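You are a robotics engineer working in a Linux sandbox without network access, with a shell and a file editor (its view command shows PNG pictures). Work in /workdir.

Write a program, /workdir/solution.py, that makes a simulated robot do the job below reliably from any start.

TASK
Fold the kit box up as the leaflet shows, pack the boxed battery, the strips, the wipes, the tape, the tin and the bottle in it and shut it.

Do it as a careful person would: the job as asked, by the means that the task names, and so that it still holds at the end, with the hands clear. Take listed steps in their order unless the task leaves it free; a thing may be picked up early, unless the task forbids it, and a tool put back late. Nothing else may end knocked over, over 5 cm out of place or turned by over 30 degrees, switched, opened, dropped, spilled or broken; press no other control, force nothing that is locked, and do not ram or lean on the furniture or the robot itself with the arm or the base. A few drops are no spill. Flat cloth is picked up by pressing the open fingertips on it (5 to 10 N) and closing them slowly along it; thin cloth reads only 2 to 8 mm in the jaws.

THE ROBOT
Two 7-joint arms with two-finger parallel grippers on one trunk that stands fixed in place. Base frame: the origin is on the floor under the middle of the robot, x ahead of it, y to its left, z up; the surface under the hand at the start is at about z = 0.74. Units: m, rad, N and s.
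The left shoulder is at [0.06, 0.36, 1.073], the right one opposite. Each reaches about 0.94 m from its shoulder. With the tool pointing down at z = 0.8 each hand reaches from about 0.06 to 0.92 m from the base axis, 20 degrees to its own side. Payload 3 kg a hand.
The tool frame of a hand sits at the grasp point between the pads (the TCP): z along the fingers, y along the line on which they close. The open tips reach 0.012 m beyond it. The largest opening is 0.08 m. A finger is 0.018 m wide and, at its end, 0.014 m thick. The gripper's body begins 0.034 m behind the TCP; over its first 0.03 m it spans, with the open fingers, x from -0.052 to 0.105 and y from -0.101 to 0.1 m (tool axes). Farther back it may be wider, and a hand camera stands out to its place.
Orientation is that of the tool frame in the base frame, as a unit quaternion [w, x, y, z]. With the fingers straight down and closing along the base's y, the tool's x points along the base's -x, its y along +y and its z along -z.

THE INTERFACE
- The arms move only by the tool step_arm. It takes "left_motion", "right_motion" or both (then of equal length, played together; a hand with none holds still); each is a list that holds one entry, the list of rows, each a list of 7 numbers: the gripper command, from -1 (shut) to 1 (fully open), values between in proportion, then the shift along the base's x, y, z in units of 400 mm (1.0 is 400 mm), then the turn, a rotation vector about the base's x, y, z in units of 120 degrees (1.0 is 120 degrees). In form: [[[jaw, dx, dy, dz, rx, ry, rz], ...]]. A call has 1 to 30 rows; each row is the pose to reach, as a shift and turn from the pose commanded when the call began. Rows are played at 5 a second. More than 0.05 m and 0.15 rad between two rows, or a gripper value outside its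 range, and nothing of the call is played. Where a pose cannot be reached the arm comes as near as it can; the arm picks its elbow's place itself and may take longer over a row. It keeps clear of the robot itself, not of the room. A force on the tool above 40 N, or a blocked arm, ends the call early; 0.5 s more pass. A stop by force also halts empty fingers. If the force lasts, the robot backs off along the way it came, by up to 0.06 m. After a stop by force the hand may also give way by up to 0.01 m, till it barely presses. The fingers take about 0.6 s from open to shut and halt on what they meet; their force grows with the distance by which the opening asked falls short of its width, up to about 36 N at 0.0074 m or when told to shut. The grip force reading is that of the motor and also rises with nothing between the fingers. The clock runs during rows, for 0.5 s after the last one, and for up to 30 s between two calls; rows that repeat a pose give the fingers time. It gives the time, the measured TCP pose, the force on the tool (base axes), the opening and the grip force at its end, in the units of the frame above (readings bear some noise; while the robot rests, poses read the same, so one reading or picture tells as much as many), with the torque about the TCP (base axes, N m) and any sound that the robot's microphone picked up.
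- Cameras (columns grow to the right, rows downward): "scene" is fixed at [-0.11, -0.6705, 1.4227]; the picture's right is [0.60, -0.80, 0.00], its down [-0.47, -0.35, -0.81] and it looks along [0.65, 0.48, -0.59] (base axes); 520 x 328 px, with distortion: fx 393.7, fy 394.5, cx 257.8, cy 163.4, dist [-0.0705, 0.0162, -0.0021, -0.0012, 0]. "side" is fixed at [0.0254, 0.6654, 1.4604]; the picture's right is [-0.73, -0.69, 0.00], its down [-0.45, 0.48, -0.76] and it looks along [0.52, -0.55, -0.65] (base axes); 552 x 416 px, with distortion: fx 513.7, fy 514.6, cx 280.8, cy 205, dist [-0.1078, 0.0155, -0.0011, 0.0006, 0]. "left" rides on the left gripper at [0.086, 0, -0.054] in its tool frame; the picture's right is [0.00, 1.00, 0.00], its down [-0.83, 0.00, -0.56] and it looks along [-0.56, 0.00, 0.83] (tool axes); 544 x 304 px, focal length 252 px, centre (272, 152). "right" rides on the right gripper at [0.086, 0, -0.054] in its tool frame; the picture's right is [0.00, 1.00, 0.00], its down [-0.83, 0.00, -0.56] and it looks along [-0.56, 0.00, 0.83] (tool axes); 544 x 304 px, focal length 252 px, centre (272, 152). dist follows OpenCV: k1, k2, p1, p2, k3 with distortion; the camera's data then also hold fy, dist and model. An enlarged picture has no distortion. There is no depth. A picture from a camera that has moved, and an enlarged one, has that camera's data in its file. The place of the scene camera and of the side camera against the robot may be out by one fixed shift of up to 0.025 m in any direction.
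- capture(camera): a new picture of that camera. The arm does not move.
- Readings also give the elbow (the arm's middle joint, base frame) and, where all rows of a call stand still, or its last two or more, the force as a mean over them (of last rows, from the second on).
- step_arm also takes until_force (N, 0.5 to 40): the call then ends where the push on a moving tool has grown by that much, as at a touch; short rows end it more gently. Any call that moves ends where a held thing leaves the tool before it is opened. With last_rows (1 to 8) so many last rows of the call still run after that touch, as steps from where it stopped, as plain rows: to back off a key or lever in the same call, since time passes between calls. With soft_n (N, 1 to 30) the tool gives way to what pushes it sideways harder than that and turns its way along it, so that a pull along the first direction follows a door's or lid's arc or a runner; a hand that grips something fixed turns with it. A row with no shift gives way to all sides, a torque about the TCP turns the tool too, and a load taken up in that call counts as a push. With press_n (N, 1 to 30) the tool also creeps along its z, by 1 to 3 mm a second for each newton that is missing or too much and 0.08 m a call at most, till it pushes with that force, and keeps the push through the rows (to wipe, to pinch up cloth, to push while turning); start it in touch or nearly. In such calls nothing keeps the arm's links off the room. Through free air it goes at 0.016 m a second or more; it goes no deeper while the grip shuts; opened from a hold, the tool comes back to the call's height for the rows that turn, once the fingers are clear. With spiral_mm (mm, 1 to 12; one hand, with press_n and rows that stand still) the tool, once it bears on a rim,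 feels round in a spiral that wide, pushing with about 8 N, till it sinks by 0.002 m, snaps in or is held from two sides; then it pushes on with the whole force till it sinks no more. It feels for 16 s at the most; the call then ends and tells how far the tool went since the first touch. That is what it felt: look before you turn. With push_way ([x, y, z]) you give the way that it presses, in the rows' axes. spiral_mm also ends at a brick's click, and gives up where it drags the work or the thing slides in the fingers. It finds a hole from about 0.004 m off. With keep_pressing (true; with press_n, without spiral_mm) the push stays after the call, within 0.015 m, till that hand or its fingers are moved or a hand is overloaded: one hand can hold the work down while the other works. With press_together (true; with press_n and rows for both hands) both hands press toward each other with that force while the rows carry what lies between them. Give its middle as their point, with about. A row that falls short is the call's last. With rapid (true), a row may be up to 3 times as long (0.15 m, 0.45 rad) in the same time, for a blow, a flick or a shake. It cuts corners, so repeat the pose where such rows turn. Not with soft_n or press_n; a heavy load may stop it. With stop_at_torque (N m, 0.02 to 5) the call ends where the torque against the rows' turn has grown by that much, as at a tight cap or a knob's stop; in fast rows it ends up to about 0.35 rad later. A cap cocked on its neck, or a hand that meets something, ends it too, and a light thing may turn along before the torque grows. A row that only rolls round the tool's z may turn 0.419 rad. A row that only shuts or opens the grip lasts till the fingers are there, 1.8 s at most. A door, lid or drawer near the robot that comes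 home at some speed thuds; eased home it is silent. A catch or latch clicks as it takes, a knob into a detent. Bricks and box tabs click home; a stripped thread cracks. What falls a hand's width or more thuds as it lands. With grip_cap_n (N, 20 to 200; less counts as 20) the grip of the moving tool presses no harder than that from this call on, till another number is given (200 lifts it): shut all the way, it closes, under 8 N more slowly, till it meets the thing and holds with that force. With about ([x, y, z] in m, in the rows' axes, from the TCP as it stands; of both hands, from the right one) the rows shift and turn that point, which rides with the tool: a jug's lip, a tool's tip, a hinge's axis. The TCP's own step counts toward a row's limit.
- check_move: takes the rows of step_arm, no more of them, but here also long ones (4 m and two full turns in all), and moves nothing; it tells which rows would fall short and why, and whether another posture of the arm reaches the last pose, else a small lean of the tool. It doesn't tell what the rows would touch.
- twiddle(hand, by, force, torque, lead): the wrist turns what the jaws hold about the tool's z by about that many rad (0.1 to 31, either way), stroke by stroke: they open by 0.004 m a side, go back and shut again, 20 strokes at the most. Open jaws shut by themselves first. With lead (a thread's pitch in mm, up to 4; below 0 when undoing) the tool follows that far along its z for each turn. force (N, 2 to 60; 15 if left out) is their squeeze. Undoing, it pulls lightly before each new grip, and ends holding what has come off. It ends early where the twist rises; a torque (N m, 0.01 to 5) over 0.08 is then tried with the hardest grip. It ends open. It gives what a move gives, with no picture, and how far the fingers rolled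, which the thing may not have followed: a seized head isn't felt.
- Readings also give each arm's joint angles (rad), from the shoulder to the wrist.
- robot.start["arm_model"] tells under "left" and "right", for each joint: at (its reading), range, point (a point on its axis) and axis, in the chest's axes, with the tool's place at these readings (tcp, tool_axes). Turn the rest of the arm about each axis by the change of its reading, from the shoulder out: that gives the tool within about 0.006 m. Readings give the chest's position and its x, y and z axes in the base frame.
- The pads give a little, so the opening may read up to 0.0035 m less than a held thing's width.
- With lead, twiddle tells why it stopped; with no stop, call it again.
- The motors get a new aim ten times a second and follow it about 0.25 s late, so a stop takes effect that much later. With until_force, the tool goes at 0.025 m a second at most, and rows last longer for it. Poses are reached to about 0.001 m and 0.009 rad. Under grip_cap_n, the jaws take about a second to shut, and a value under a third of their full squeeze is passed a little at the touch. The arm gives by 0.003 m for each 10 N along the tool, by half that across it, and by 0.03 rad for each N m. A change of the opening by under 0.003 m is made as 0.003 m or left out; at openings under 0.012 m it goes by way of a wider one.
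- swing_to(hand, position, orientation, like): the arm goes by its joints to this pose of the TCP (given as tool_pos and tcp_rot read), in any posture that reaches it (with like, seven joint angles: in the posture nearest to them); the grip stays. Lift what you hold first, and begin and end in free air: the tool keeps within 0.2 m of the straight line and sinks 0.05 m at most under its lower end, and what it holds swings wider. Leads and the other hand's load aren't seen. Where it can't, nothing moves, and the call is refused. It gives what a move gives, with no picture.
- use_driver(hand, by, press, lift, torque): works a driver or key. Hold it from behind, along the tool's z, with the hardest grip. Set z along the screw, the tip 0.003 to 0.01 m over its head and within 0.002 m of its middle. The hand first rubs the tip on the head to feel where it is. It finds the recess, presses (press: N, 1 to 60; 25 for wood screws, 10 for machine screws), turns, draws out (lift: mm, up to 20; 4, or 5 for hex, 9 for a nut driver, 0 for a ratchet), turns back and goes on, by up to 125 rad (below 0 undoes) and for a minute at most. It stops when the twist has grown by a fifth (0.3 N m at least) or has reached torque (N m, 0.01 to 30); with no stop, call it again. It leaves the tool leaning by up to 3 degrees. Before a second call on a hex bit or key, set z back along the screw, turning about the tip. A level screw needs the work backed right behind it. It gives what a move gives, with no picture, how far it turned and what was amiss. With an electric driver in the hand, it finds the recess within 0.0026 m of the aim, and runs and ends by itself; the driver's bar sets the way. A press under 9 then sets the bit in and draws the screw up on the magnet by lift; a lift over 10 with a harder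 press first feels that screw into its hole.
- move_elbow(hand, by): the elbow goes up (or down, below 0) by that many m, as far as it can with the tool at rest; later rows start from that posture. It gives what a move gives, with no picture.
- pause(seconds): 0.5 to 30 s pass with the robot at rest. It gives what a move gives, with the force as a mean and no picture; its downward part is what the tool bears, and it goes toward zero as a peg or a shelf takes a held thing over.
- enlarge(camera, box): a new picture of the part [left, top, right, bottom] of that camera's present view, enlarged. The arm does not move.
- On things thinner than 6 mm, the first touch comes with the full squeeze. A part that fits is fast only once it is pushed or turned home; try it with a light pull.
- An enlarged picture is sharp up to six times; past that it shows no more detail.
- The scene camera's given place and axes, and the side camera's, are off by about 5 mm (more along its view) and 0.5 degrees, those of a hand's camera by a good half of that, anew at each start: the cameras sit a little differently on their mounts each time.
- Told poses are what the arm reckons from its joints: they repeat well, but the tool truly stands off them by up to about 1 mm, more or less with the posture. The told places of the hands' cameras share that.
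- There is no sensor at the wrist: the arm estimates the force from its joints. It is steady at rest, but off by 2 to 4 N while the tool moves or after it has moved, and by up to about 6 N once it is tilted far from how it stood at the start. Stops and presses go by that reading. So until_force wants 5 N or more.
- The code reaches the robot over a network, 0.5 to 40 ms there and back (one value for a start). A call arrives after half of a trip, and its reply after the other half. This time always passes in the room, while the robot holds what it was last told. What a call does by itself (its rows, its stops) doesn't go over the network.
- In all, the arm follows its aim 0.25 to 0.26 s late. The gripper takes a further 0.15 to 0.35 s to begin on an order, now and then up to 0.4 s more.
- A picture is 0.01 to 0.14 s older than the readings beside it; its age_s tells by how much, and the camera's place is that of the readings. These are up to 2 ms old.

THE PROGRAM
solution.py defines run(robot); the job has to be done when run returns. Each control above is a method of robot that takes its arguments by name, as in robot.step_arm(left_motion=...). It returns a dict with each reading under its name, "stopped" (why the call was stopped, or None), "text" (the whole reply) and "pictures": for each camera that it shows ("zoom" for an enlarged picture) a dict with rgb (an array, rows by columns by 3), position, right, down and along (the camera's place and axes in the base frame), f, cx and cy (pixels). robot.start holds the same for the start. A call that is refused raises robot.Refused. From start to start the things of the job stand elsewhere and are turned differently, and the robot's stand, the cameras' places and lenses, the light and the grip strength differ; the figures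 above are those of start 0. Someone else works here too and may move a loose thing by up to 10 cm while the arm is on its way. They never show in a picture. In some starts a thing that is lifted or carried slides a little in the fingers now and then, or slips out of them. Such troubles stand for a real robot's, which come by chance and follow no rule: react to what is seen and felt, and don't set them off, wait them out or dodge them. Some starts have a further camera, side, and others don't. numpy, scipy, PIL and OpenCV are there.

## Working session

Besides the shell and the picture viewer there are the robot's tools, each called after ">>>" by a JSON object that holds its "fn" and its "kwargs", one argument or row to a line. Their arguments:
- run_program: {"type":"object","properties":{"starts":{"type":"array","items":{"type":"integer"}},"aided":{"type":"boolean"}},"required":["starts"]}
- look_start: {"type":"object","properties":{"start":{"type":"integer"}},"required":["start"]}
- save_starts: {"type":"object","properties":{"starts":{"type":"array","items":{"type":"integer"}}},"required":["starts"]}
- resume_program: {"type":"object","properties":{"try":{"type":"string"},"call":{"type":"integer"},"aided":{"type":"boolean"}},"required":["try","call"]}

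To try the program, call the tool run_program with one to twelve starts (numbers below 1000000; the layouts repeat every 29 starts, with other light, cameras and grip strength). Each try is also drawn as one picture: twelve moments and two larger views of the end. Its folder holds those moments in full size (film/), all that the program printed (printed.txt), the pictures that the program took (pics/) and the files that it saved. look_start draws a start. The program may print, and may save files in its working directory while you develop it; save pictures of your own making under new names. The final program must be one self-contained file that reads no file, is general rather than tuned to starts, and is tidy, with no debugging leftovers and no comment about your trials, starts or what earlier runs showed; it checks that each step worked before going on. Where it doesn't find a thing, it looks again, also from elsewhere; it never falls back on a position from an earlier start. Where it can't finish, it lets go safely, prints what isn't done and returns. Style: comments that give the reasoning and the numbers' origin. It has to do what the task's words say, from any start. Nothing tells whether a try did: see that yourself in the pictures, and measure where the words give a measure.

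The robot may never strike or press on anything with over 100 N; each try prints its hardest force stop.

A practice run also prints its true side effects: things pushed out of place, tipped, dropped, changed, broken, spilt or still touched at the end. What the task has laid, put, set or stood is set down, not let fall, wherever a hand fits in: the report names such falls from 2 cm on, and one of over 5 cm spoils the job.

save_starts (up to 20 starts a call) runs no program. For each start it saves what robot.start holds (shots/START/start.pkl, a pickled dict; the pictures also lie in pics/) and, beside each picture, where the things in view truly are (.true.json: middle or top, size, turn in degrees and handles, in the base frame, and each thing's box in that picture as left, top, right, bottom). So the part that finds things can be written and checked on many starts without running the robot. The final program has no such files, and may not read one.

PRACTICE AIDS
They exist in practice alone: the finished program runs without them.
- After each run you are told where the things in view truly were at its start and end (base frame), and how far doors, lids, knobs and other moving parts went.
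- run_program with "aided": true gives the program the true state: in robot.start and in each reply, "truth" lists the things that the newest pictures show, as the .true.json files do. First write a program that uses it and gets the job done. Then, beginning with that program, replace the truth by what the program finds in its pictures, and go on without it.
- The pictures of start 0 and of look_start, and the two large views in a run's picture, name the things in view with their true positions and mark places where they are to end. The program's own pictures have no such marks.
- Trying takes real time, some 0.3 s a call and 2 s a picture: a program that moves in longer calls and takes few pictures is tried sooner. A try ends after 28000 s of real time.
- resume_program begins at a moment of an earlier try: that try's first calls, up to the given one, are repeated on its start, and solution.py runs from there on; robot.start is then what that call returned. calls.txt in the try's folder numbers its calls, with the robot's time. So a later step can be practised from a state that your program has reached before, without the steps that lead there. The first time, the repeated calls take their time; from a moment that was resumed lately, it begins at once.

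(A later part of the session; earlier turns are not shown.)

```bash
cd /workdir; sed -n 650,946p dev/job.py
```

```text
        if np.linalg.norm(self.arms.aim[hand][0] - goal) > 30:
            self.arms.go({hand: [self.box.pose([p[0], p[1], max(p[2], self.top() + 40)], R), (goal, attitude(180, 12, 0))]})

    def seek(self, name):
        """Looks for an item that isn't where it was: from above the box, then all over the table."""
        for stations in (None, SURVEY[:2], SURVEY[2:] + SURVEY[:1], SECOND_LOOK + SURVEY[:1]):
            if stations is None:
                self.stand_back()
            views = self.look_round(stations) if stations else [self.view(hand) for hand in HANDS]
            if not self.find_items(views, [name], np.inf if stations else 200):
                return
        raise Upset(f'the {name} is not seen')

    def pick(self, name):
        """Looks at the item from just above it, takes it and answers with the grasp."""
        arms, height = self.arms, ITEMS[name][2]
        if name not in self.items:
            self.seek(name)
        for _ in range(5):
            spot = self.items[name]
            grasp = self.choose_grasp(name, spot)
            log('grasp', name, spot.middle.round(), round(spot.yaw), f'cost {grasp.cost:.1f}', grasp.hand, round(bearing(grasp.R[:, 0])), grasp.opening, grasp.plain)  # DEV
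            if grasp.cost > 55:
                raise Upset(f'there is no room to take the {name}')
            hand, R = grasp.hand, grasp.R
            self.park(HANDS[hand == 'left'])
            self.travel(hand, np.r_[spot.middle[:2], TABLE + 70], R, grasp.opening)
            view = self.view(hand)
            spots = [s for s in find_item(view, name, spot.middle[2] - height / 2, spot.middle, 130) if s.score > 0.62]
            item_seen(self, name, spots, view)  # DEV
            if not spots:
                self.seek(name)
                continue
            self.items[name] = seen_at = min(spots, key=lambda s: np.linalg.norm(s.middle - spot.middle))
            spin = wrap(seen_at.yaw - spot.yaw, 180)
            if np.linalg.norm(seen_at.middle - spot.middle) > 10 or abs(spin) > 10:
                continue
            R = turn(UP, spin) @ R
            tcp = seen_at.middle + UP * (GRIP_HEIGHT - height / 2 + 9 * abs(R[2, 0])) - R @ TIP
            arms.move(hand, (tcp + UP * 45, R), (tcp + UP * 22, R), step=15)
            if not self.lower(hand, tcp, R):
                raise Upset(f'a finger met something beside the {name}')
            arms.move(hand, opening=0, grip_cap_n=20)
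            show(self, 'gripped', hand)  # DEV
            if not -6 < arms.opening(hand) - grasp.width < 3:
                raise Upset(f'the {name} is not between the fingers')
            self.held[hand] = name
            arms.move(hand, (tcp + UP * 20, R), step=10, carrying=True)
            return grasp._replace(R=R)
        raise Upset(f'the {name} is not seen from close by')

    def lower(self, hand, tcp, R, slack=2.0):
        """Feels down to this pose; answers whether it came within `slack` of it before it met something."""
        for _ in range(3):
            before = self.arms.pose(hand)[0][2]
            if self.arms.move(hand, (tcp, R), step=5, until_force=8, may_stop=True, carrying=hand in self.held):
                return True
            if 'left the tool' in self.arms.last['stopped']:
                raise Upset('it slipped from the fingers')
            if before - self.arms.pose(hand)[0][2] < 1 and self.arms.force(hand)[2] > 8:
                break
        return self.arms.pose(hand)[0][2] - tcp[2] < slack

    def set_down(self, name, grasp, middle, R, spare):
        """Sets the held item down with its middle at this place, which its place in the fingers is allowed for."""
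        arms, hand, height = self.arms, grasp.hand, ITEMS[name][2]
        below = UP * (height / 2 - GRIP_HEIGHT - 9 * abs(R[2, 0]))
        local = self.box.local(middle)
        self.travel(hand, np.r_[middle[:2], TABLE + 72], R)
        if not -6 < arms.opening(hand) - grasp.width < 3:
            raise Upset(f'the {name} slipped from the fingers')
        views = self.check() if middle[2] - height / 2 > TABLE + 1 else [self.view(h) for h in HANDS]
        middle = self.box.point(local) if middle[2] - height / 2 > TABLE + 1 else middle
        held = arms.pose(hand)[0] + R @ TIP + below
        spots = [s for s in find_item(views[HANDS.index(hand)], name, held[2] - height / 2, held, 25) if s.score > 0.5]
        along = heading(bearing(R[:, 0]))
        off = along * np.clip((spots[0].middle - held) @ along, -20, 20) if spots else 0
        log('in hand', name, [(round(s.score, 2), ((s.middle - held) @ turn(UP, bearing(along))).round(1).tolist(), round(wrap(s.yaw - bearing(along), 180))) for s in spots])  # DEV
        tcp = middle - off - below - R @ TIP
        arms.move(hand, (np.r_[tcp[:2], arms.aim[hand][0][2]], R), carrying=True)
        if not self.lower(hand, tcp, R, 10):
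            raise Upset(f'the {name} met something on its way down')
        show(self, 'set', hand)  # DEV
        arms.move(hand, opening=min(grasp.width + spare, 80))
        del self.held[hand]
        self.items[name] = Spot(middle, bearing(along) + 90 * (grasp.width != ITEMS[name][1]), 1)
        arms.move(hand, (tcp + UP * 25, R), step=8)
        arms.go({hand: [(tcp + UP * 75, R)]})

    def put_aside(self, name, goal):
        """To the nearest free place where it is out of the box's way and easy to take again."""
        spot, (length, _, height, _) = self.items[name], ITEMS[name]
        hand = self.choose_grasp(name, spot).hand
        places = block(np.arange(self.edge[0] + 60, 820, 15), np.arange(self.span[1] + 15, self.span[0] - 15, -15), (TABLE + height / 2,))
        places = places[(np.linalg.norm(places[:, :2] - SHOULDERS[hand], axis=1) < REACH) & (self.leaflet.gap(places) > 40)]
        floor = Floor({**self.folds, 'back': 0, 'lid': 0}, [n for n in STEPS if n not in self.done])
        others = np.vstack([self.clutter, *[item_points(n, s) for n, s in self.items.items() if n != name]])
        now, then = np.r_[self.box.origin[:2], goal.yaw + wrap(self.box.yaw - goal.yaw)], np.r_[goal.origin[:2], goal.yaw]
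        room = [floor.gap(Frame(*slide_way(now, then, k), goal.mirror).local(places)) - 15 for k in np.linspace(0, 1, 5)]
        room.append(np.linalg.norm(places[:, None, :2] - others[None, :, :2], axis=2).min(1) - 25)
        costs = np.linalg.norm(places - spot.middle, axis=1) / 100 + 2 * np.maximum(length / 2 - np.min(room, 0), 0)
        best, raised = (55, None, None), {**self.folds, 'back': max(33, self.folds.get('back', 0))}
        for k in np.argsort(costs)[:250]:
            for yaw in ((0,) if name in ROUND else (0, 90)) * bool(costs[k] < best[0] - 0.5):
                cost = costs[k] + self.choose_grasp(name, Spot(places[k], yaw, 1), raised).cost
                best = (cost, k, yaw) if cost < best[0] else best
        _, k, yaw = best
        if k is None:
            self.misses.append(goal.origin)
            raise Upset(f'there is no room to put the {name} aside')
        log('aside', name, places[k], yaw, best[0])  # DEV
        grasp = self.pick(name)
        camera = bearing(self.choose_grasp(name, Spot(places[k], yaw, 1)).R[:, 0])
        camera += (90 if camera % 360 < 180 else -90) * (grasp.width != ITEMS[name][1])
        self.set_down(name, grasp, places[k], turn(UP, camera - bearing(grasp.R[:, 0])) @ grasp.R, 14)

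    def in_place(self, name):
        """Within the room that the other items leave it; after three tries, anywhere on the tray's floor will do."""
        spot, (u, v, along) = self.items[name], SLOTS[name]
        if self.attempt > 2:
            return (abs(self.box.local(item_points(name, spot))[:, :2]) < (103, 87)).all() and spot.middle[2] < TABLE + 18
        askew = abs(wrap(spot.yaw - self.box.yaw - along, 180)) * (name not in ROUND)
        return np.linalg.norm(self.box.local(spot.middle)[:2] - (u, v)) < 8 and askew < 8

    def pack(self, name):
        if name not in self.items:
            self.seek(name)
        if self.in_place(name):
            return
        if not self.choose_grasp(name, self.items[name]).plain:
            self.put_aside(name, self.box)
        grasp = self.pick(name)
        if not grasp.plain:
            raise Upset(f'the {name} has moved to an awkward place')
        u, v, along = SLOTS[name]
        middle = self.box.point([u, v, CARD + ITEMS[name][2] / 2])
        poses = [self.box.pose([u, v, CARD + GRIP_HEIGHT], attitude(camera)) for camera in {along, -along}]
        # Of the two ways round, the hand takes the one that its wrist has room for and that keeps its camera off the lid.
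        lid = box_points(self.box, self.folds)
        self.set_down(name, grasp, middle, min(poses, key=lambda pose: abs(wrist_roll(grasp.hand, pose))
                                               + 140 * (gap_to(lid, pose, hand_blocks(0)[4:]) < 3))[1], 5)
        view = self.view(grasp.hand)
        spots = [s for s in find_item(view, name, TABLE + CARD, middle, 20) if s.score > 0.55]
        item_seen(self, name, spots, view)  # DEV
        self.items[name] = spots[0] if spots else self.items[name]
        if not self.in_place(name):
            raise Upset(f'the {name} is not in its place')

    def count_items(self):
        """A last look into the tray. What isn't seen there is sought on the table, and has to be packed again."""
        views = self.inspect()
        for name in ITEMS:
            spots = [s for view in views for s in find_item(view, name, TABLE + CARD, self.items[name].middle, 20) if s.score > 0.4]
            log('count', name, [round(s.score, 2) for s in spots])  # DEV
            if not spots:
                with contextlib.suppress(Upset):
                    self.seek(name)
            if not (abs(self.box.local(self.items[name].middle)[:2]) < (106, 89)).all():
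                self.done.remove(name)

    # ------------------------------------------------------------ shutting

    def shut(self):
        """B brings the lid over and holds it; F tucks the flap in behind the inner wall and presses the lid home."""
        arms, F, B = self.arms, self.F, self.B
        R, toe, heel, flap = attitude(-90, 45, -90), TIP - [9, 0, 0], TIP + [9, 0, 0], self.folds['flap']

        def pushing(back, lid, r, lean, opening):
            outer = back + lid < 90 or lean < 180 - back - lid
            return self.on_lid(back, lid, r, attitude(0, lean, 90), [0, opening / 2 + 13 * outer, 0]) + (opening,)

        def tucking(lid, flap, off=0):
            def along(a):
                return np.array([0, cos(a), sin(a)])
            p = [0, 89, 51.5] + 168 * along(90 + lid) + 26 * along(90 + lid + flap) + (1.5 + off) * along(lid + flap)
            return self.box.pose(p, attitude(-90, 25, -90), toe)

        way = [(slope - 6, 6, 0, min(35, 60 - slope * 0.6), 0) for slope in (25, 35, 45, 60, 75, 88)]
        way += [(89, lid, 152, 8, 0) for lid in (12, 25, 38, 50)]
        now = self.folds['back'] + self.folds['lid']
        way = [state for state in way if state[0] + state[1] > min(now - 15, 138)]
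        p, Q = self.box.unpose(pushing(*way[0]))
        self.hover({F: ((0, -110), R, 0), B: (p + [0, 30, 0], Q, 0)}, max(220, self.top() + 30))
        self.check()
        at = self.box.pose
        # F is a stop before the front wall, or B's push would slide the box.
        self.descend(F, [0, -100, 45], R, toe)
        arms.move(F, at([0, -91, 45], R, toe), step=3)
        self.descend(B, p + [0, 30, 0], Q)
        arms.move(B, *[pushing(*state) for state in way], step=11)
        show(self, 'over', B, F)  # DEV
        # B opens as it goes down the lid, till its rear finger stands behind the back wall as the stop for F's push.
        arms.move(B, *[pushing(90, *state) for state in ((52, 148, 10, 20), (54, 140, 12, 40), (56, 130, 14, 60), (60, 112, 17, 80),
                                                        (66, 88, 21, 80), (72, 62, 24, 80), (72, 74.5, 23.5, 80))], step=6, twist=3)
        show(self, 'straddle', B, F)  # DEV
        arms.move(F, at([0, -115, 48], R, toe), tucking(72, flap, 30), step=15)
        arms.move(F, tucking(72, flap, 5), step=8)
        arms.move(F, *[tucking(*state) for state in ((72, flap), (72, max(flap, 85)), (72, 95), (73, 106), (75, 106), (77.5, 104))], step=2)
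        show(self, 'tucked', F, B)  # DEV
        arms.move(B, pushing(90, 78, 75, 18, 80), step=3)
        show(self, 'follow', B, F)  # DEV
        p, Q = self.tip(F)
        arms.move(F, at(p + [0, -20, 4], Q), step=5)
        arms.move(F, at(p + [0, -20, 45], Q), at([0, -62, 98], Q, heel), step=15)
        show(self, 'off flap', F, B)  # DEV
        arms.move(F, *[at([0, -66, h], Q, heel) for h in (80, 53)], step=2.5)
        show(self, 'pressed', F, B)  # DEV
        arms.pause(5)
        p, R = self.tip(B)
        arms.move(B, at(p + [0, 0, 25], R), at(p + [0, 110, 70], R), step=20)
        arms.move(F, at([0, -66, 62], Q, heel), step=3)
        self.folds.update(GUESSES['lid'][0])
        self.stand_back()
        arms.pause(5)
        if not self.is_shut():
            raise Upset('the lid has not stayed shut')

    def is_shut(self):
        slope, likeness = lid_slope(self.inspect(*GUESSES['lid']), self.box)
        log('lid slope', slope, round(likeness, 2))  # DEV
        return likeness > 0.8 and slope > 178

    # ------------------------------------------------------------ the whole

    def let_go(self):
        """Sets down what a hand still holds and takes both hands clear."""
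        arms = self.arms
        for hand in HANDS:
            arms.aim[hand] = arms.pose(hand)
            name = self.held.get(hand)
            if name and arms.opening(hand) > 10:
                p, R = self.items[name].middle + UP * (GRIP_HEIGHT - ITEMS[name][2] / 2), arms.pose(hand)[1]
                self.travel(hand, np.r_[p[:2], TABLE + 72], R)
                self.lower(hand, p + UP * 9 * abs(R[2, 0]) - R @ TIP, R)
            elif name:
                del self.items[name]
            if arms.jaw[hand] < arms.opening(hand) - 0.7:
                arms.move(hand, opening=min(arms.opening(hand) + (10 if name else 30), 80), may_stop=True)
            self.held.pop(hand, None)
        # The arm that reaches farther lies over the other one, so it rises first.
        for hand in sorted(HANDS, key=lambda h: -arms.pose(h)[0][0]):
            p, R = arms.pose(hand)
            with contextlib.suppress(Upset):
                arms.move(hand, (p + UP * 10, R), (p + UP * 30, R), step=8, free=True, may_stop=True)

    def step(self, name):
        """Does one step. After an upset, it first looks at what has come of the last attempt."""
        if name == 'survey':
            return self.survey()
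        if self.attempt and name == 'lid' and self.is_shut():
            return
        if self.attempt and name in PANELS and name not in GUESSES:
            self.measure(name)
        elif self.attempt and name != 'lid':
            self.inspect(*GUESSES.get(name, ()))
        if name not in ITEMS or name == 'battery' or self.attempt:
            self.make_room()
        if name in ITEMS:
            self.pack(name)
        elif name.endswith(('side', 'ear', 'wing')):
            {'side': self.fold_side, 'ear': self.fold_ear, 'wing': self.fold_wing}[name.split()[-1]](name)
        else:
            {'front': self.fold_front, 'flap': self.fold_flap, 'back': self.fold_back, 'count': self.count_items, 'lid': self.shut}[name]()

    def work(self):
        """Goes through the steps in their order, with six attempts at each."""
        attempts = collections.Counter()
        while len(self.done) < len(STEPS):
            name = next(name for name in STEPS if name not in self.done)
            self.attempt = attempts[name]
            attempts[name] += 1
            try:
                log(f'==== {name} #{self.robot.n} t={self.arms.last["clock"]:.0f}')  # DEV
                if self.attempt:
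                    self.let_go()
                self.step(name)
                self.done.append(name)
                self.misses = []
            except (Upset, self.robot.Refused, ValueError) as why:
                log('!!!! UPSET', repr(why)[:110], [f.name for f in traceback.extract_tb(why.__traceback__)[2:]])  # DEV
                self.misses += [self.box.origin] if 'out of reach' in str(why) and name != 'survey' else []
                if self.attempt >= 5:
                    return self.give_up(why)

    def give_up(self, why):
        with contextlib.suppress(Upset, self.robot.Refused):
            self.let_go()
        with contextlib.suppress(Upset, self.robot.Refused):
            self.arms.go({hand: [(np.r_[p[:2], max(p[2], TABLE + 260)], R)] for hand, (p, R) in self.arms.aim.items()})
        print(f'Stopped because {why}. Not done:', ', '.join(name for name in STEPS if name not in self.done))


STEPS = ('survey', 'near side', 'far side', 'near front ear', 'far front ear', 'near back ear', 'far back ear', 'front', 'flap',
         'near wing', 'far wing', 'back', *ITEMS, 'count', 'lid')
GUESSES = {'front': [dict(front=a, top=b, inner=c) for a, b, c in ((89.5, 88, 92), (78, 35, 60), (52, 52, 45), (50, 25, 5), (22, 22, 18), (20, 5, 0), (6, 4, 0))],
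           'back': [dict(back=a, lid=b) for a, b in ((30, 3), (45, 3), (14, 22), (15, 0), (0, 0))],
           'lid': (dict(back=88, lid=92, flap=88), dict(back=75, lid=57, flap=70), dict(back=60, lid=30), dict(back=30, lid=3))}
```

```bash
cd /workdir; cat dev/vision.py dev/plan.py
```

```text
# ---------------------------------------------------------------- the blank

def both_ways(half):
    """A panel that is symmetric about the v axis, from the corners on its +u side."""
    return half + [(-u, v) for u, v in half[::-1]]


def make_panels():
    """name: (parent, point on the crease, heading from the crease to the free edge, flat outline)."""
    panels = {
        'floor': (None, None, None, both_ways([(106.5, -89), (106.5, 89)])),
        'front': ('floor', (0, -89), -90, both_ways([(107, -139), (107, -89)])),
        'top': ('front', (0, -139), -90, both_ways([(103.3, -146), (103.3, -139)])),
        'inner': ('top', (0, -146), -90, both_ways([(41, -194.3), (43, -197.3), (73, -197.3), (75, -194.3), (101.3, -194.3), (103.3, -146)])),
        'back': ('floor', (0, 89), 90, both_ways([(106, 89), (106, 139)])),
        'lid': ('back', (0, 139), 90, both_ways([(102.7, 139), (102.7, 307)])),
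        'flap': ('lid', (0, 307), 90, both_ways([(97.5, 307), (85.5, 348.2)]))}
    for s, end in ((1, 'near'), (-1, 'far')):
        def side(*corners):
            return [(s * u, v) for u, v in corners[::s]]
        panels[end + ' side'] = ('floor', (s * 106.5, 0), 90 - s * 90,
                                 side((106.5, -85.7), (156.5, -85.7), (156.5, 85.7), (106.5, 85.7)))
        panels[end + ' front ear'] = (end + ' side', (0, -85.7), -90,
                                      side((109.5, -145.7), (144.5, -145.7), (154.5, -125.5), (154.5, -85.7), (109.5, -85.7)))
        panels[end + ' back ear'] = (end + ' side', (0, 85.7), 90,
                                     side((109.5, 85.7), (154.5, 85.7), (154.5, 123), (144.5, 143), (109.5, 143)))
        panels[end + ' wing'] = ('lid', (s * 102, 0), 90 - s * 90,
                                 side((102, 146), (111, 147), (121, 154), (136, 175.5), (143.8, 191.5), (143.8, 284.5), (102, 300)))
    return panels


PANELS = make_panels()


def rim_samples(outline, spacing=7.0):
    """Points along an anticlockwise outline (corners left out) and the outline's direction there."""
    points, ways = [], []
    for a, b in zip(np.array(outline, float), np.roll(outline, -1, 0)):
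        length = np.linalg.norm(b - a)
        n = max(1, int(length / spacing))
        points += [np.r_[a + (b - a) * (k + 0.5) / n, 0] for k in range(n)]
        ways += [np.r_[(b - a) / length, 0]] * n
    return np.array(points), np.array(ways)


RIMS = {name: rim_samples(panel[3]) for name, panel in PANELS.items()}
CORNERS = {name: np.array([(u, v, 0.0) for u, v in panel[3]]) for name, panel in PANELS.items()}


def unfold(place, folds):
    """Rotation and offset that take each flat panel's middle plane to the base frame."""
    frames = {}
    for name, (parent, crease, out, _) in PANELS.items():
        if parent is None:
            frames[name] = place.axes, place.point([0, 0, CARD / 2])
            continue
        R, t = frames[parent]
        fold, crease = turn(heading(out - 90), folds.get(name, 0)), np.r_[crease, 0.0]
        frames[name] = R @ fold, t + R @ (crease - fold @ crease)
    return frames


def solids(place, folds):
    """The corners of each panel's two faces, in the base frame."""
    return [np.vstack([CORNERS[name] + [0, 0, w] for w in (-CARD / 2, CARD / 2)]) @ R.T + t
            for name, (R, t) in unfold(place, folds).items()]


# ---------------------------------------------------------------- pictures

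class View:
    """One picture of a hand's camera, balanced so that the grey table reads 1 in each colour."""

    def __init__(self, picture, hand, mount, robot_parts):
        self.hand, self.f = hand, picture['f']
        self.middle = np.array([picture['cx'], picture['cy']]) - 0.5
        self.told = np.array(picture['position']) * 1000, np.column_stack([picture[k] for k in ('right', 'down', 'along')])
        self.mount(mount)
        self.colours = None
        rgb = cv2.GaussianBlur(np.array(picture['rgb'], np.float32), (0, 0), 0.7)
        self.free = self.cover(robot_parts, grow=4) == 0
        pixels, grey = rgb[::3, ::3][self.free[::3, ::3]], np.ones(3, np.float32)
        pixels = pixels[(pixels.mean(1) > 50) & (pixels.mean(1) < 175)]
        for spread in (0.25, 0.15):
            plain = pixels[np.ptp(pixels / grey, axis=1) < spread * (pixels / grey).mean(1)]
            grey = np.median(plain, 0) if len(plain) > 50 else np.float32([110, 110, 110])
        self.rgb = rgb / grey
        r, g, b = cv2.split(self.rgb)
        self.light = (r + g + b) / 3
        self.warmth = r - b
        self.green = (g - (r + b) / 2) / (self.light + 0.1)
        self.card = (self.warmth > 0.2 * (self.light + 0.1)) & (self.warmth < 0.8 * self.light) & (abs(self.green) < 0.12)

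    def mount(self, error):
        """Takes out the camera's error on its mount: a shift (mm) and a turn (degrees) in its own axes."""
        place, axes = self.told
        self.place, self.axes = place + axes @ error[:3], axes @ turn(error[3:], 1)

    def depth(self, points):
        return (points - self.place) @ self.axes[:, 2]

    def pixel(self, points):
        q = (points - self.place) @ self.axes
        return self.middle + self.f * q[..., :2] / np.maximum(q[..., 2:], 5)

    def ground(self, pixels, z):
        ray = np.concatenate([(pixels - self.middle) / self.f, np.ones(np.shape(pixels)[:-1] + (1,))], -1) @ self.axes.T
        return self.place + ray * (z - self.place[2]) / np.minimum(ray[..., 2:], -0.05)

    def cover(self, bodies, grow=0):
        """Where convex bodies (each given by its corners) lie in the picture."""
        mask = np.zeros((int(self.middle[1] * 2 + 1), int(self.middle[0] * 2 + 1)), np.uint8)
        for corners in bodies:
            d = self.depth(corners) - 15
            ahead, behind = corners[d > 0], corners[d <= 0]
            if len(ahead) and len(behind):
                share = (d[d > 0, None] / (d[d > 0, None] - d[None, d <= 0]))[..., None]
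                ahead = np.vstack([ahead, (ahead[:, None] * (1 - share) + behind[None] * share).reshape(-1, 3)])
            if len(ahead):
                cv2.fillConvexPoly(mask, cv2.convexHull(np.int32(self.pixel(ahead) * 8)), 1, shift=3)
        return cv2.dilate(mask, np.ones((2 * grow + 1,) * 2, np.uint8))

    @staticmethod
    def read(image, pixels):
        """The image's values at these pixels (rows by columns by 2), 0 outside it."""
        return cv2.remap(np.float32(image), np.float32(pixels), None, cv2.INTER_LINEAR)

    def plan(self, image, xs, ys, z):
        """The image as seen from above on the level z: rows along x, columns along y."""
        return self.read(image, self.pixel(np.stack([*np.meshgrid(xs, ys, indexing='ij'), np.full((len(xs), len(ys)), z)], -1)))


def outline_matches(view, place, folds, reach):
    """Pairs points of the box's outline with the card's edge in the picture, up to `reach` pixels off."""
    frames, names, local, points, ways, outward = unfold(place, folds), [], [], [], [], []
    for name, (R, t) in frames.items():
        rim, way = RIMS[name]
        out = np.cross(way, [0, 0, 1]) @ R.T
        sight = view.place - (rim @ R.T + t)
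        # The outline is that of the face turned to the camera. Cut edges are dark, unless they face up into the light.
        face = np.sign(sight @ R[:, 2]) * np.where((out[:, 2] > 0.5) & ((sight * out).sum(1) > 0), -1, 1)
        rim = rim + np.outer(face, [0, 0, CARD / 2])
        names += [name] * len(rim)
        local.append(rim), points.append(rim @ R.T + t), ways.append(way @ R.T), outward.append(out)
    names, local, points, ways, outward = np.array(names), *map(np.vstack, (local, points, ways, outward))
    at = view.pixel(points)
    normal = (view.pixel(points + ways) - at) @ [[0, -1], [1, 0]]
    normal *= np.sign(((view.pixel(points + outward) - at) * normal).sum(1, keepdims=True))
    normal /= np.linalg.norm(normal, axis=1, keepdims=True) + 1e-9
    steps = np.arange(-reach - 3, reach + 3.1, 0.5)
    lines = at[:, None] + steps[:, None] * normal[:, None]
    # Only edges against the table count: 4 to 9 mm farther out, the box must have ended.
    beyond = at[:, None] + (np.array([4.0, 6.5, 9])[:, None] * view.f / np.maximum(view.depth(points), 40)[:, None, None] + 1) * normal[:, None]
    free = view.read(view.free, lines) > 0.99
    seen = (view.read(view.cover(solids(place, folds)), beyond).max(1) == 0) & (view.depth(points) > 40)
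    seen &= free[:, abs(steps) <= 3].all(1)
    warmth, card = view.read(view.warmth, lines), view.read(view.card, lines) > 0.5
    drop = (warmth[:, :-4] - warmth[:, 4:])[:, 4:-4]
    valid = card[:, :-12] & ~card[:, 12:] & free[:, :-12] & free[:, 12:]
    steps = steps[6:-6]
    k = np.argmax(drop * valid * (1 - 0.5 * abs(steps) / reach), 1)
    rows = np.arange(len(k))
    found = seen & valid[rows, k] & (drop[rows, k] > 0.06)
    share = np.maximum(drop - 0.5 * drop[rows, k, None], 0) * (abs(steps - steps[k, None]) <= 2) + 1e-9
    edge = at + normal * ((share * steps).sum(1) / share.sum(1))[:, None]
    # The card is known to about 0.6 mm, which close by counts for more than the picture's one pixel.
    normal /= np.hypot(1, 0.6 * view.f / np.maximum(view.depth(points), 40))[:, None]
    return dict(names=names[found], local=local[found], edge=edge[found], normal=normal[found], seen=names[seen])


def misses(view, match, frames):
    """How far, in pixels, each matched point of the outline lies from its edge."""
    points = np.empty_like(match['local'])
    for name, (R, t) in frames.items():
        mine = match['names'] == name
        points[mine] = match['local'][mine] @ R.T + t
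    return ((view.pixel(points) - match['edge']) * match['normal']).sum(1)


def fit_box(views, place, folds, slack, mounts=None, reaches=(14, 8, 4, 3), off=40):
    """Fits the box's place, the folds named in `slack` (each with its spread in degrees) and, if given, the mounts."""
    loose, hands = list(slack), list(mounts or ())
    start = np.r_[place.origin[:2], place.yaw, [folds.get(name, 0) for name in loose], np.zeros(6 * len(hands))]
    spread = np.r_[off, off, off / 3, [slack[name] for name in loose], [2, 2, 3, 0.3, 0.3, 0.3] * len(hands)]

    def model(x):
        for k, hand in enumerate(hands):
            mounts[hand] = x[3 + len(loose) + 6 * k:][:6]
        for view in views if hands else ():
            view.mount(mounts[view.hand])
        return Frame(*x[:3], place.mirror), {**folds, **dict(zip(loose, x[3:]))}

    def residuals(x):
        frames = unfold(*model(x))
        return np.concatenate([misses(view, match, frames) for view, match in zip(views, matches)])

    x = start.copy()
    for reach in reaches:
        matches = [outline_matches(view, *model(x), reach) for view in views]
        r = residuals(x)
        J = np.column_stack([(residuals(x + 0.1 * e) - r) / 0.1 for e in np.eye(len(x))])
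        step = np.zeros(len(x))
        for scale in (reach, reach / 2, reach / 4, reach / 4):
            # Neighbouring points share their errors, so each counts as if it were 2 pixels unsure.
            weight = 0.25 / (1 + ((r + J @ step) / scale) ** 2) ** 2
            H = J.T * weight @ J + np.diag(spread ** -2)
            step = np.linalg.solve(H, (start - x) / spread ** 2 - J.T * weight @ r)
        x += step
    matches, unsure = [outline_matches(view, *model(x), reaches[-1]) for view in views], np.sqrt(np.diag(np.linalg.inv(H)))
    share = (abs(residuals(x)) < 1.5).sum() / max(sum(len(match['seen']) for match in matches), 30)
    misfit = sum(((view.cover(solids(*model(x))) > 0) != view.card)[view.free].sum() for view in views)
    return Fit(*model(x), share, max(*unsure[:2], 2 * unsure[2]), misfit)


# The share of the outline that is found, the place's uncertainty in mm, and the pixels that box and card don't have in common.
Fit = collections.namedtuple('Fit', 'place folds share unsure misfit')


def search_box(views, place, folds, yaws):
    """The place, anywhere on the table, where the box's shape covers the most card and the least else."""
    cell, z = 8.0, place.origin[2]
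    xs, ys, n = np.arange(-300, 1500, cell), np.arange(-1000, 1000, cell), 60
    plans = [view.plan(np.where(view.card, 1, -1) * view.free, xs, ys, z) for view in views]
    best = (-np.inf, place)
    for yaw in yaws:
        bodies, score = solids(Frame(*place.origin[:2], yaw, place.mirror), folds), 0
        for view, plan in zip(views, plans):
            shape = np.zeros((2 * n + 1,) * 2, np.float32)
            for corners in bodies:
                shadow = view.place + (corners - view.place) * (view.place[2] - z) / np.maximum(view.place[2] - corners[:, 2:], 20)
                cv2.fillConvexPoly(shape, cv2.convexHull(np.int32(((shadow - place.origin)[:, 1::-1] / cell + n) * 8)), 1, shift=3)
            score = score + cv2.matchTemplate(plan, shape, cv2.TM_CCORR)
        i, j = np.unravel_index(score.argmax(), score.shape)
        best = max(best, (score[i, j], Frame(xs[i + n], ys[j + n], yaw, place.mirror)), key=lambda b: b[0])
    return best[1]


def lid_slope(views, place):
    """A lid that is nearly shut lies within the box's outline, but its print shows its height to two cameras.

    Answers with the slope (180 is level) at which the print lies alike in both pictures, and how alike that is.
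    """
    print_on_lid, best = block(np.arange(-90, 91, 1.5), np.arange(200, 300, 1.5), (-CARD / 2,)), (-1, 0)
    for slope in np.arange(160, 186, 0.5):
        R, t = unfold(place, dict(back=88, lid=slope - 88))['lid']
        pixels = [view.pixel(print_on_lid @ R.T + t)[None] for view in views]
        free = np.all([view.read(view.free, at) > 0.99 for view, at in zip(views, pixels)], 0)
        if free.mean() > 0.3:
            best = max(best, (np.corrcoef([view.read(view.light, at)[free] for view, at in zip(views, pixels)])[0, 1], slope))
    return best[::-1]


def find_clutter(views, box, leaflet, edge, items):
    """Whatever else stands on the table, as columns of points: places where no picture shows the plain top."""
    xs, ys = np.arange(edge[0] + 30, 1000, 12.0), np.arange(-850, 750, 12.0)
    odd = seen = 0
    for view in views:
        free = view.plan(view.free, xs, ys, TABLE) > 0.99
        other = (np.ptp(view.rgb, axis=2) > 0.25 * view.light) | (abs(view.light - 1) > 0.35)
        odd, seen = odd + free * (view.plan(filled(other), xs, ys, TABLE) > 0.5), seen + free
    cells = block(xs, ys, (TABLE,))[((odd == seen) & (seen > 1)).ravel()]
    cells = cells[(leaflet.gap(cells) > 40) & (Floor({}).gap(box.local(cells)) > 25)]
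    for name, spot in items.items():
        cells = cells[np.linalg.norm(cells - spot.middle, axis=1) > ITEMS[name][0] * 0.6 + 25]
    return np.vstack([cells + UP * w for w in (20, 70, 130)])


# ---------------------------------------------------------------- making room

# Where the finger comes down beside each panel's free edge (u range, v range).
FINGER_ROOM = {'near side': ((156, 182), (-85, 85)), 'far side': ((-182, -156), (-85, 50)),
               'near wing': ((143, 176), (238, 286)), 'far wing': ((-169, -143), (192, 292)),
               'front': ((-16, 16), (-240, -194)), 'flap': ((-20, 20), (348, 378))}
# Where each step takes a hand (0: F, 1: B) farthest out and nearest to the leaflet: fingertips and camera's heading.
FAR_WORK = (('far side', 0, (-173, 35, 0), 0), ('far front ear', 0, (-108, -124, 20), -90), ('far back ear', 1, (-108, 124, 20), 90),
            ('near wing', 0, (-82, 140, 0), -90), ('far wing', 1, (-160, 276, 0), 0),
            ('lid', 0, (-60, 40, 10), -90), ('lid', 1, (-60, 40, 10), -90), ('lid', 1, (-40, -26, 10), 0))
# Where they come nearest to the shoulders.
NEAR_WORK = (('near front ear', 0, (108, -124, 0)), ('near wing', 1, (166, 274, 0)), ('lid', 1, (0, 300, 0)))
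# With the fingers straight down at the table, the wrist gets about 805 mm from the shoulder's axis.
REACH = 785


class Floor:
    """The part of the table that the box covers with these folds, and that the fingers need at the panels to be folded."""

    def __init__(self, folds=None, to_fold=()):
        free, origin = np.ones((400, 500), np.uint8), Frame(0, 0, 0)
        card = [] if folds is None else [origin.local(s) for s in solids(origin, folds)]
        for corners in card + [block(*FINGER_ROOM[n], (0,)) for n in to_fold if n in FINGER_ROOM]:
            cv2.fillConvexPoly(free, cv2.convexHull(np.int32(np.round(corners[:, 1::-1] / 2 + 200))), 0)
        self.map = np.minimum(cv2.distanceTransform(free, cv2.DIST_L2, 5), 500) * 2

    def gap(self, local):
        cell = np.clip(np.int32(np.round(local[..., :2] / 2 + 200)), 0, (399, 499))
        return self.map[cell[..., 0], cell[..., 1]]


def item_points(name, spot):
    """Points round the item's top."""
    points = np.vstack(footprints(name, spot.yaw))
    if name not in ROUND:
        points = np.vstack([points * (1 - k) + np.roll(points, shift, 0) * k for k in (0, 0.25, 0.5, 0.75) for shift in (1, 2)])
    return points + spot.middle + UP * ITEMS[name][2] / 2


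def box_points(place, folds):
    frames = unfold(place, folds)
    points = [RIMS[name][0] @ R.T + t for name, (R, t) in frames.items()]
    return np.vstack(points + [block(range(-90, 91, 20), range(150, 300, 20), (0,)) @ frames['lid'][0].T + frames['lid'][1]])


def slide_way(start, goal, share):
    """Places (x, y, yaw) on the way from one to the other."""
    return start + (goal - start) * share


def plan_place(box, folds, to_fold, leaflet, edge, span, items, misses):
    """The best place to work on the box, away from those where the arms fell short, and the items that lie in the way."""
    square, may_move = 0 if box.mirror else 180, 'near side' not in to_fold
    now = np.r_[box.origin[:2], square + wrap(box.yaw - square)]
    places = np.vstack([now, block(np.arange(380, 650, 8), np.arange(-168, 170, 12), square + np.arange(-12, 13, 3)) if may_move else now])
    side = np.array([-1.0 if box.mirror else 1.0, 1])

    def spin(points, yaws):
        c, s = cos(yaws)[:, None], sin(yaws)[:, None]
        return np.stack([c * points[..., 0] - s * points[..., 1], s * points[..., 0] + c * points[..., 1]], -1)

    def placed(local, where=places):
        local = np.array(local, float)
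        flat = spin(local[:, :2] * side, where[:, 2]) + where[:, None, :2]
        return np.concatenate([flat, np.broadcast_to(TABLE + local[:, 2:], flat.shape[:2] + (1,))], -1)

    def on_table(local):
        points = placed(local)
        return (points[..., 0] - edge[0] - edge[1] * points[..., 1]).min(1)

    def short(value, needed, wanted):
        # The place that the box has is judged 6 mm more leniently, or it would be moved again and again.
        return 100 * (value + 6 * (np.arange(len(value)) == 0) < needed) + np.maximum(wanted - value, 0) / 12

    work = [(HANDS[int(k != box.mirror)], p, camera) for name, k, p, camera in FAR_WORK if name in to_fold]
    cost = short(leaflet.gap(placed(np.vstack([hand_corners(p, attitude(camera)) for _, p, camera in work]))).min(1), 10, 25)
    cost += short(on_table([(106, -89, 0), (106, 89, 0), (70, 300, 0)]), 10, 30)
    ends = placed([(0, -195, 0), (0, 340, 0)])[..., 1]
    cost += short(np.minimum(ends - span[0], span[1] - ends).min(1), -60, -20)
    for hand in HANDS:
        wrists = placed([p for mine, p, _ in work if mine == hand])[..., :2]
        cost += 1.5 * short(REACH - np.linalg.norm(wrists - SHOULDERS[hand], axis=2).max(1), 0, 60)
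    for name, k, p in NEAR_WORK:
        reach = np.linalg.norm(placed([p])[:, 0, :2] - SHOULDERS[HANDS[int(k != box.mirror)]], axis=1)
        cost += 1.5 * short(reach, 266, 310) * (name in to_fold)
    # Turned too far one way, the arms would meet at the far side; the other way and close to the trunk, at the near wing.
    askew = (places[:, 2] - square) * side[0]
    cost += 100 * (abs(askew - 5) > 11.5) + 30 * (askew > (places[:, 0] - 395) / 8) * ('near wing' in to_fold)
    cost += (askew / 8) ** 2 + ((places[:, 1] * side[0] - 50) / 80) ** 2
    # Close to its shoulder, B's wrist swings out into F's way to the far side.
    cost += 30 * (np.linalg.norm(places[:, :2] - SHOULDERS[HANDS[not box.mirror]], axis=1) < 510) * ('far side' in to_fold)
    cost += sum(60 * np.exp(-((places[:, :2] - miss[:2]) ** 2).sum(1) / 40 ** 2) for miss in misses)
    cost[0] -= 4 if 'far side' in to_fold else 10
    best = np.argsort(cost)[:1500]
    places, cost = places[best], cost[best]

    # Card that starts nearer than 8 mm to something must only not come any nearer.
    body, room, shares = Floor(folds), Floor(None, to_fold if may_move else to_fold[:1]), np.linspace(0, 1, 9)
    outline = box.local(box_points(box, folds))[::6]
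    gaps = np.array([leaflet.gap(placed(outline, slide_way(now, places, k))).min(1) for k in shares])
    cost += 20 * np.maximum(np.minimum(gaps[0] - 1, 8) - gaps, 0).max(0)
    blocked = {}
    for name, spot in items.items():
        def gap(floor, where):
            return floor.gap(spin(item_points(name, spot)[:, :2] - where[:, None, :2], -where[:, 2]) * side).min(1)
        gaps = np.array([gap(body, slide_way(now, places, k)) for k in shares])
        blocked[name] = (gaps.min(0) < np.clip(gaps[0] - 1, 1, 8)) & (best != 0) | (gap(room, places) < 4)
        cost += 5 * blocked[name]
    k = cost.argmin()
    return Frame(*places[k], box.mirror) if best[k] else box, [name for name in items if blocked[name][k]], cost[k]
```

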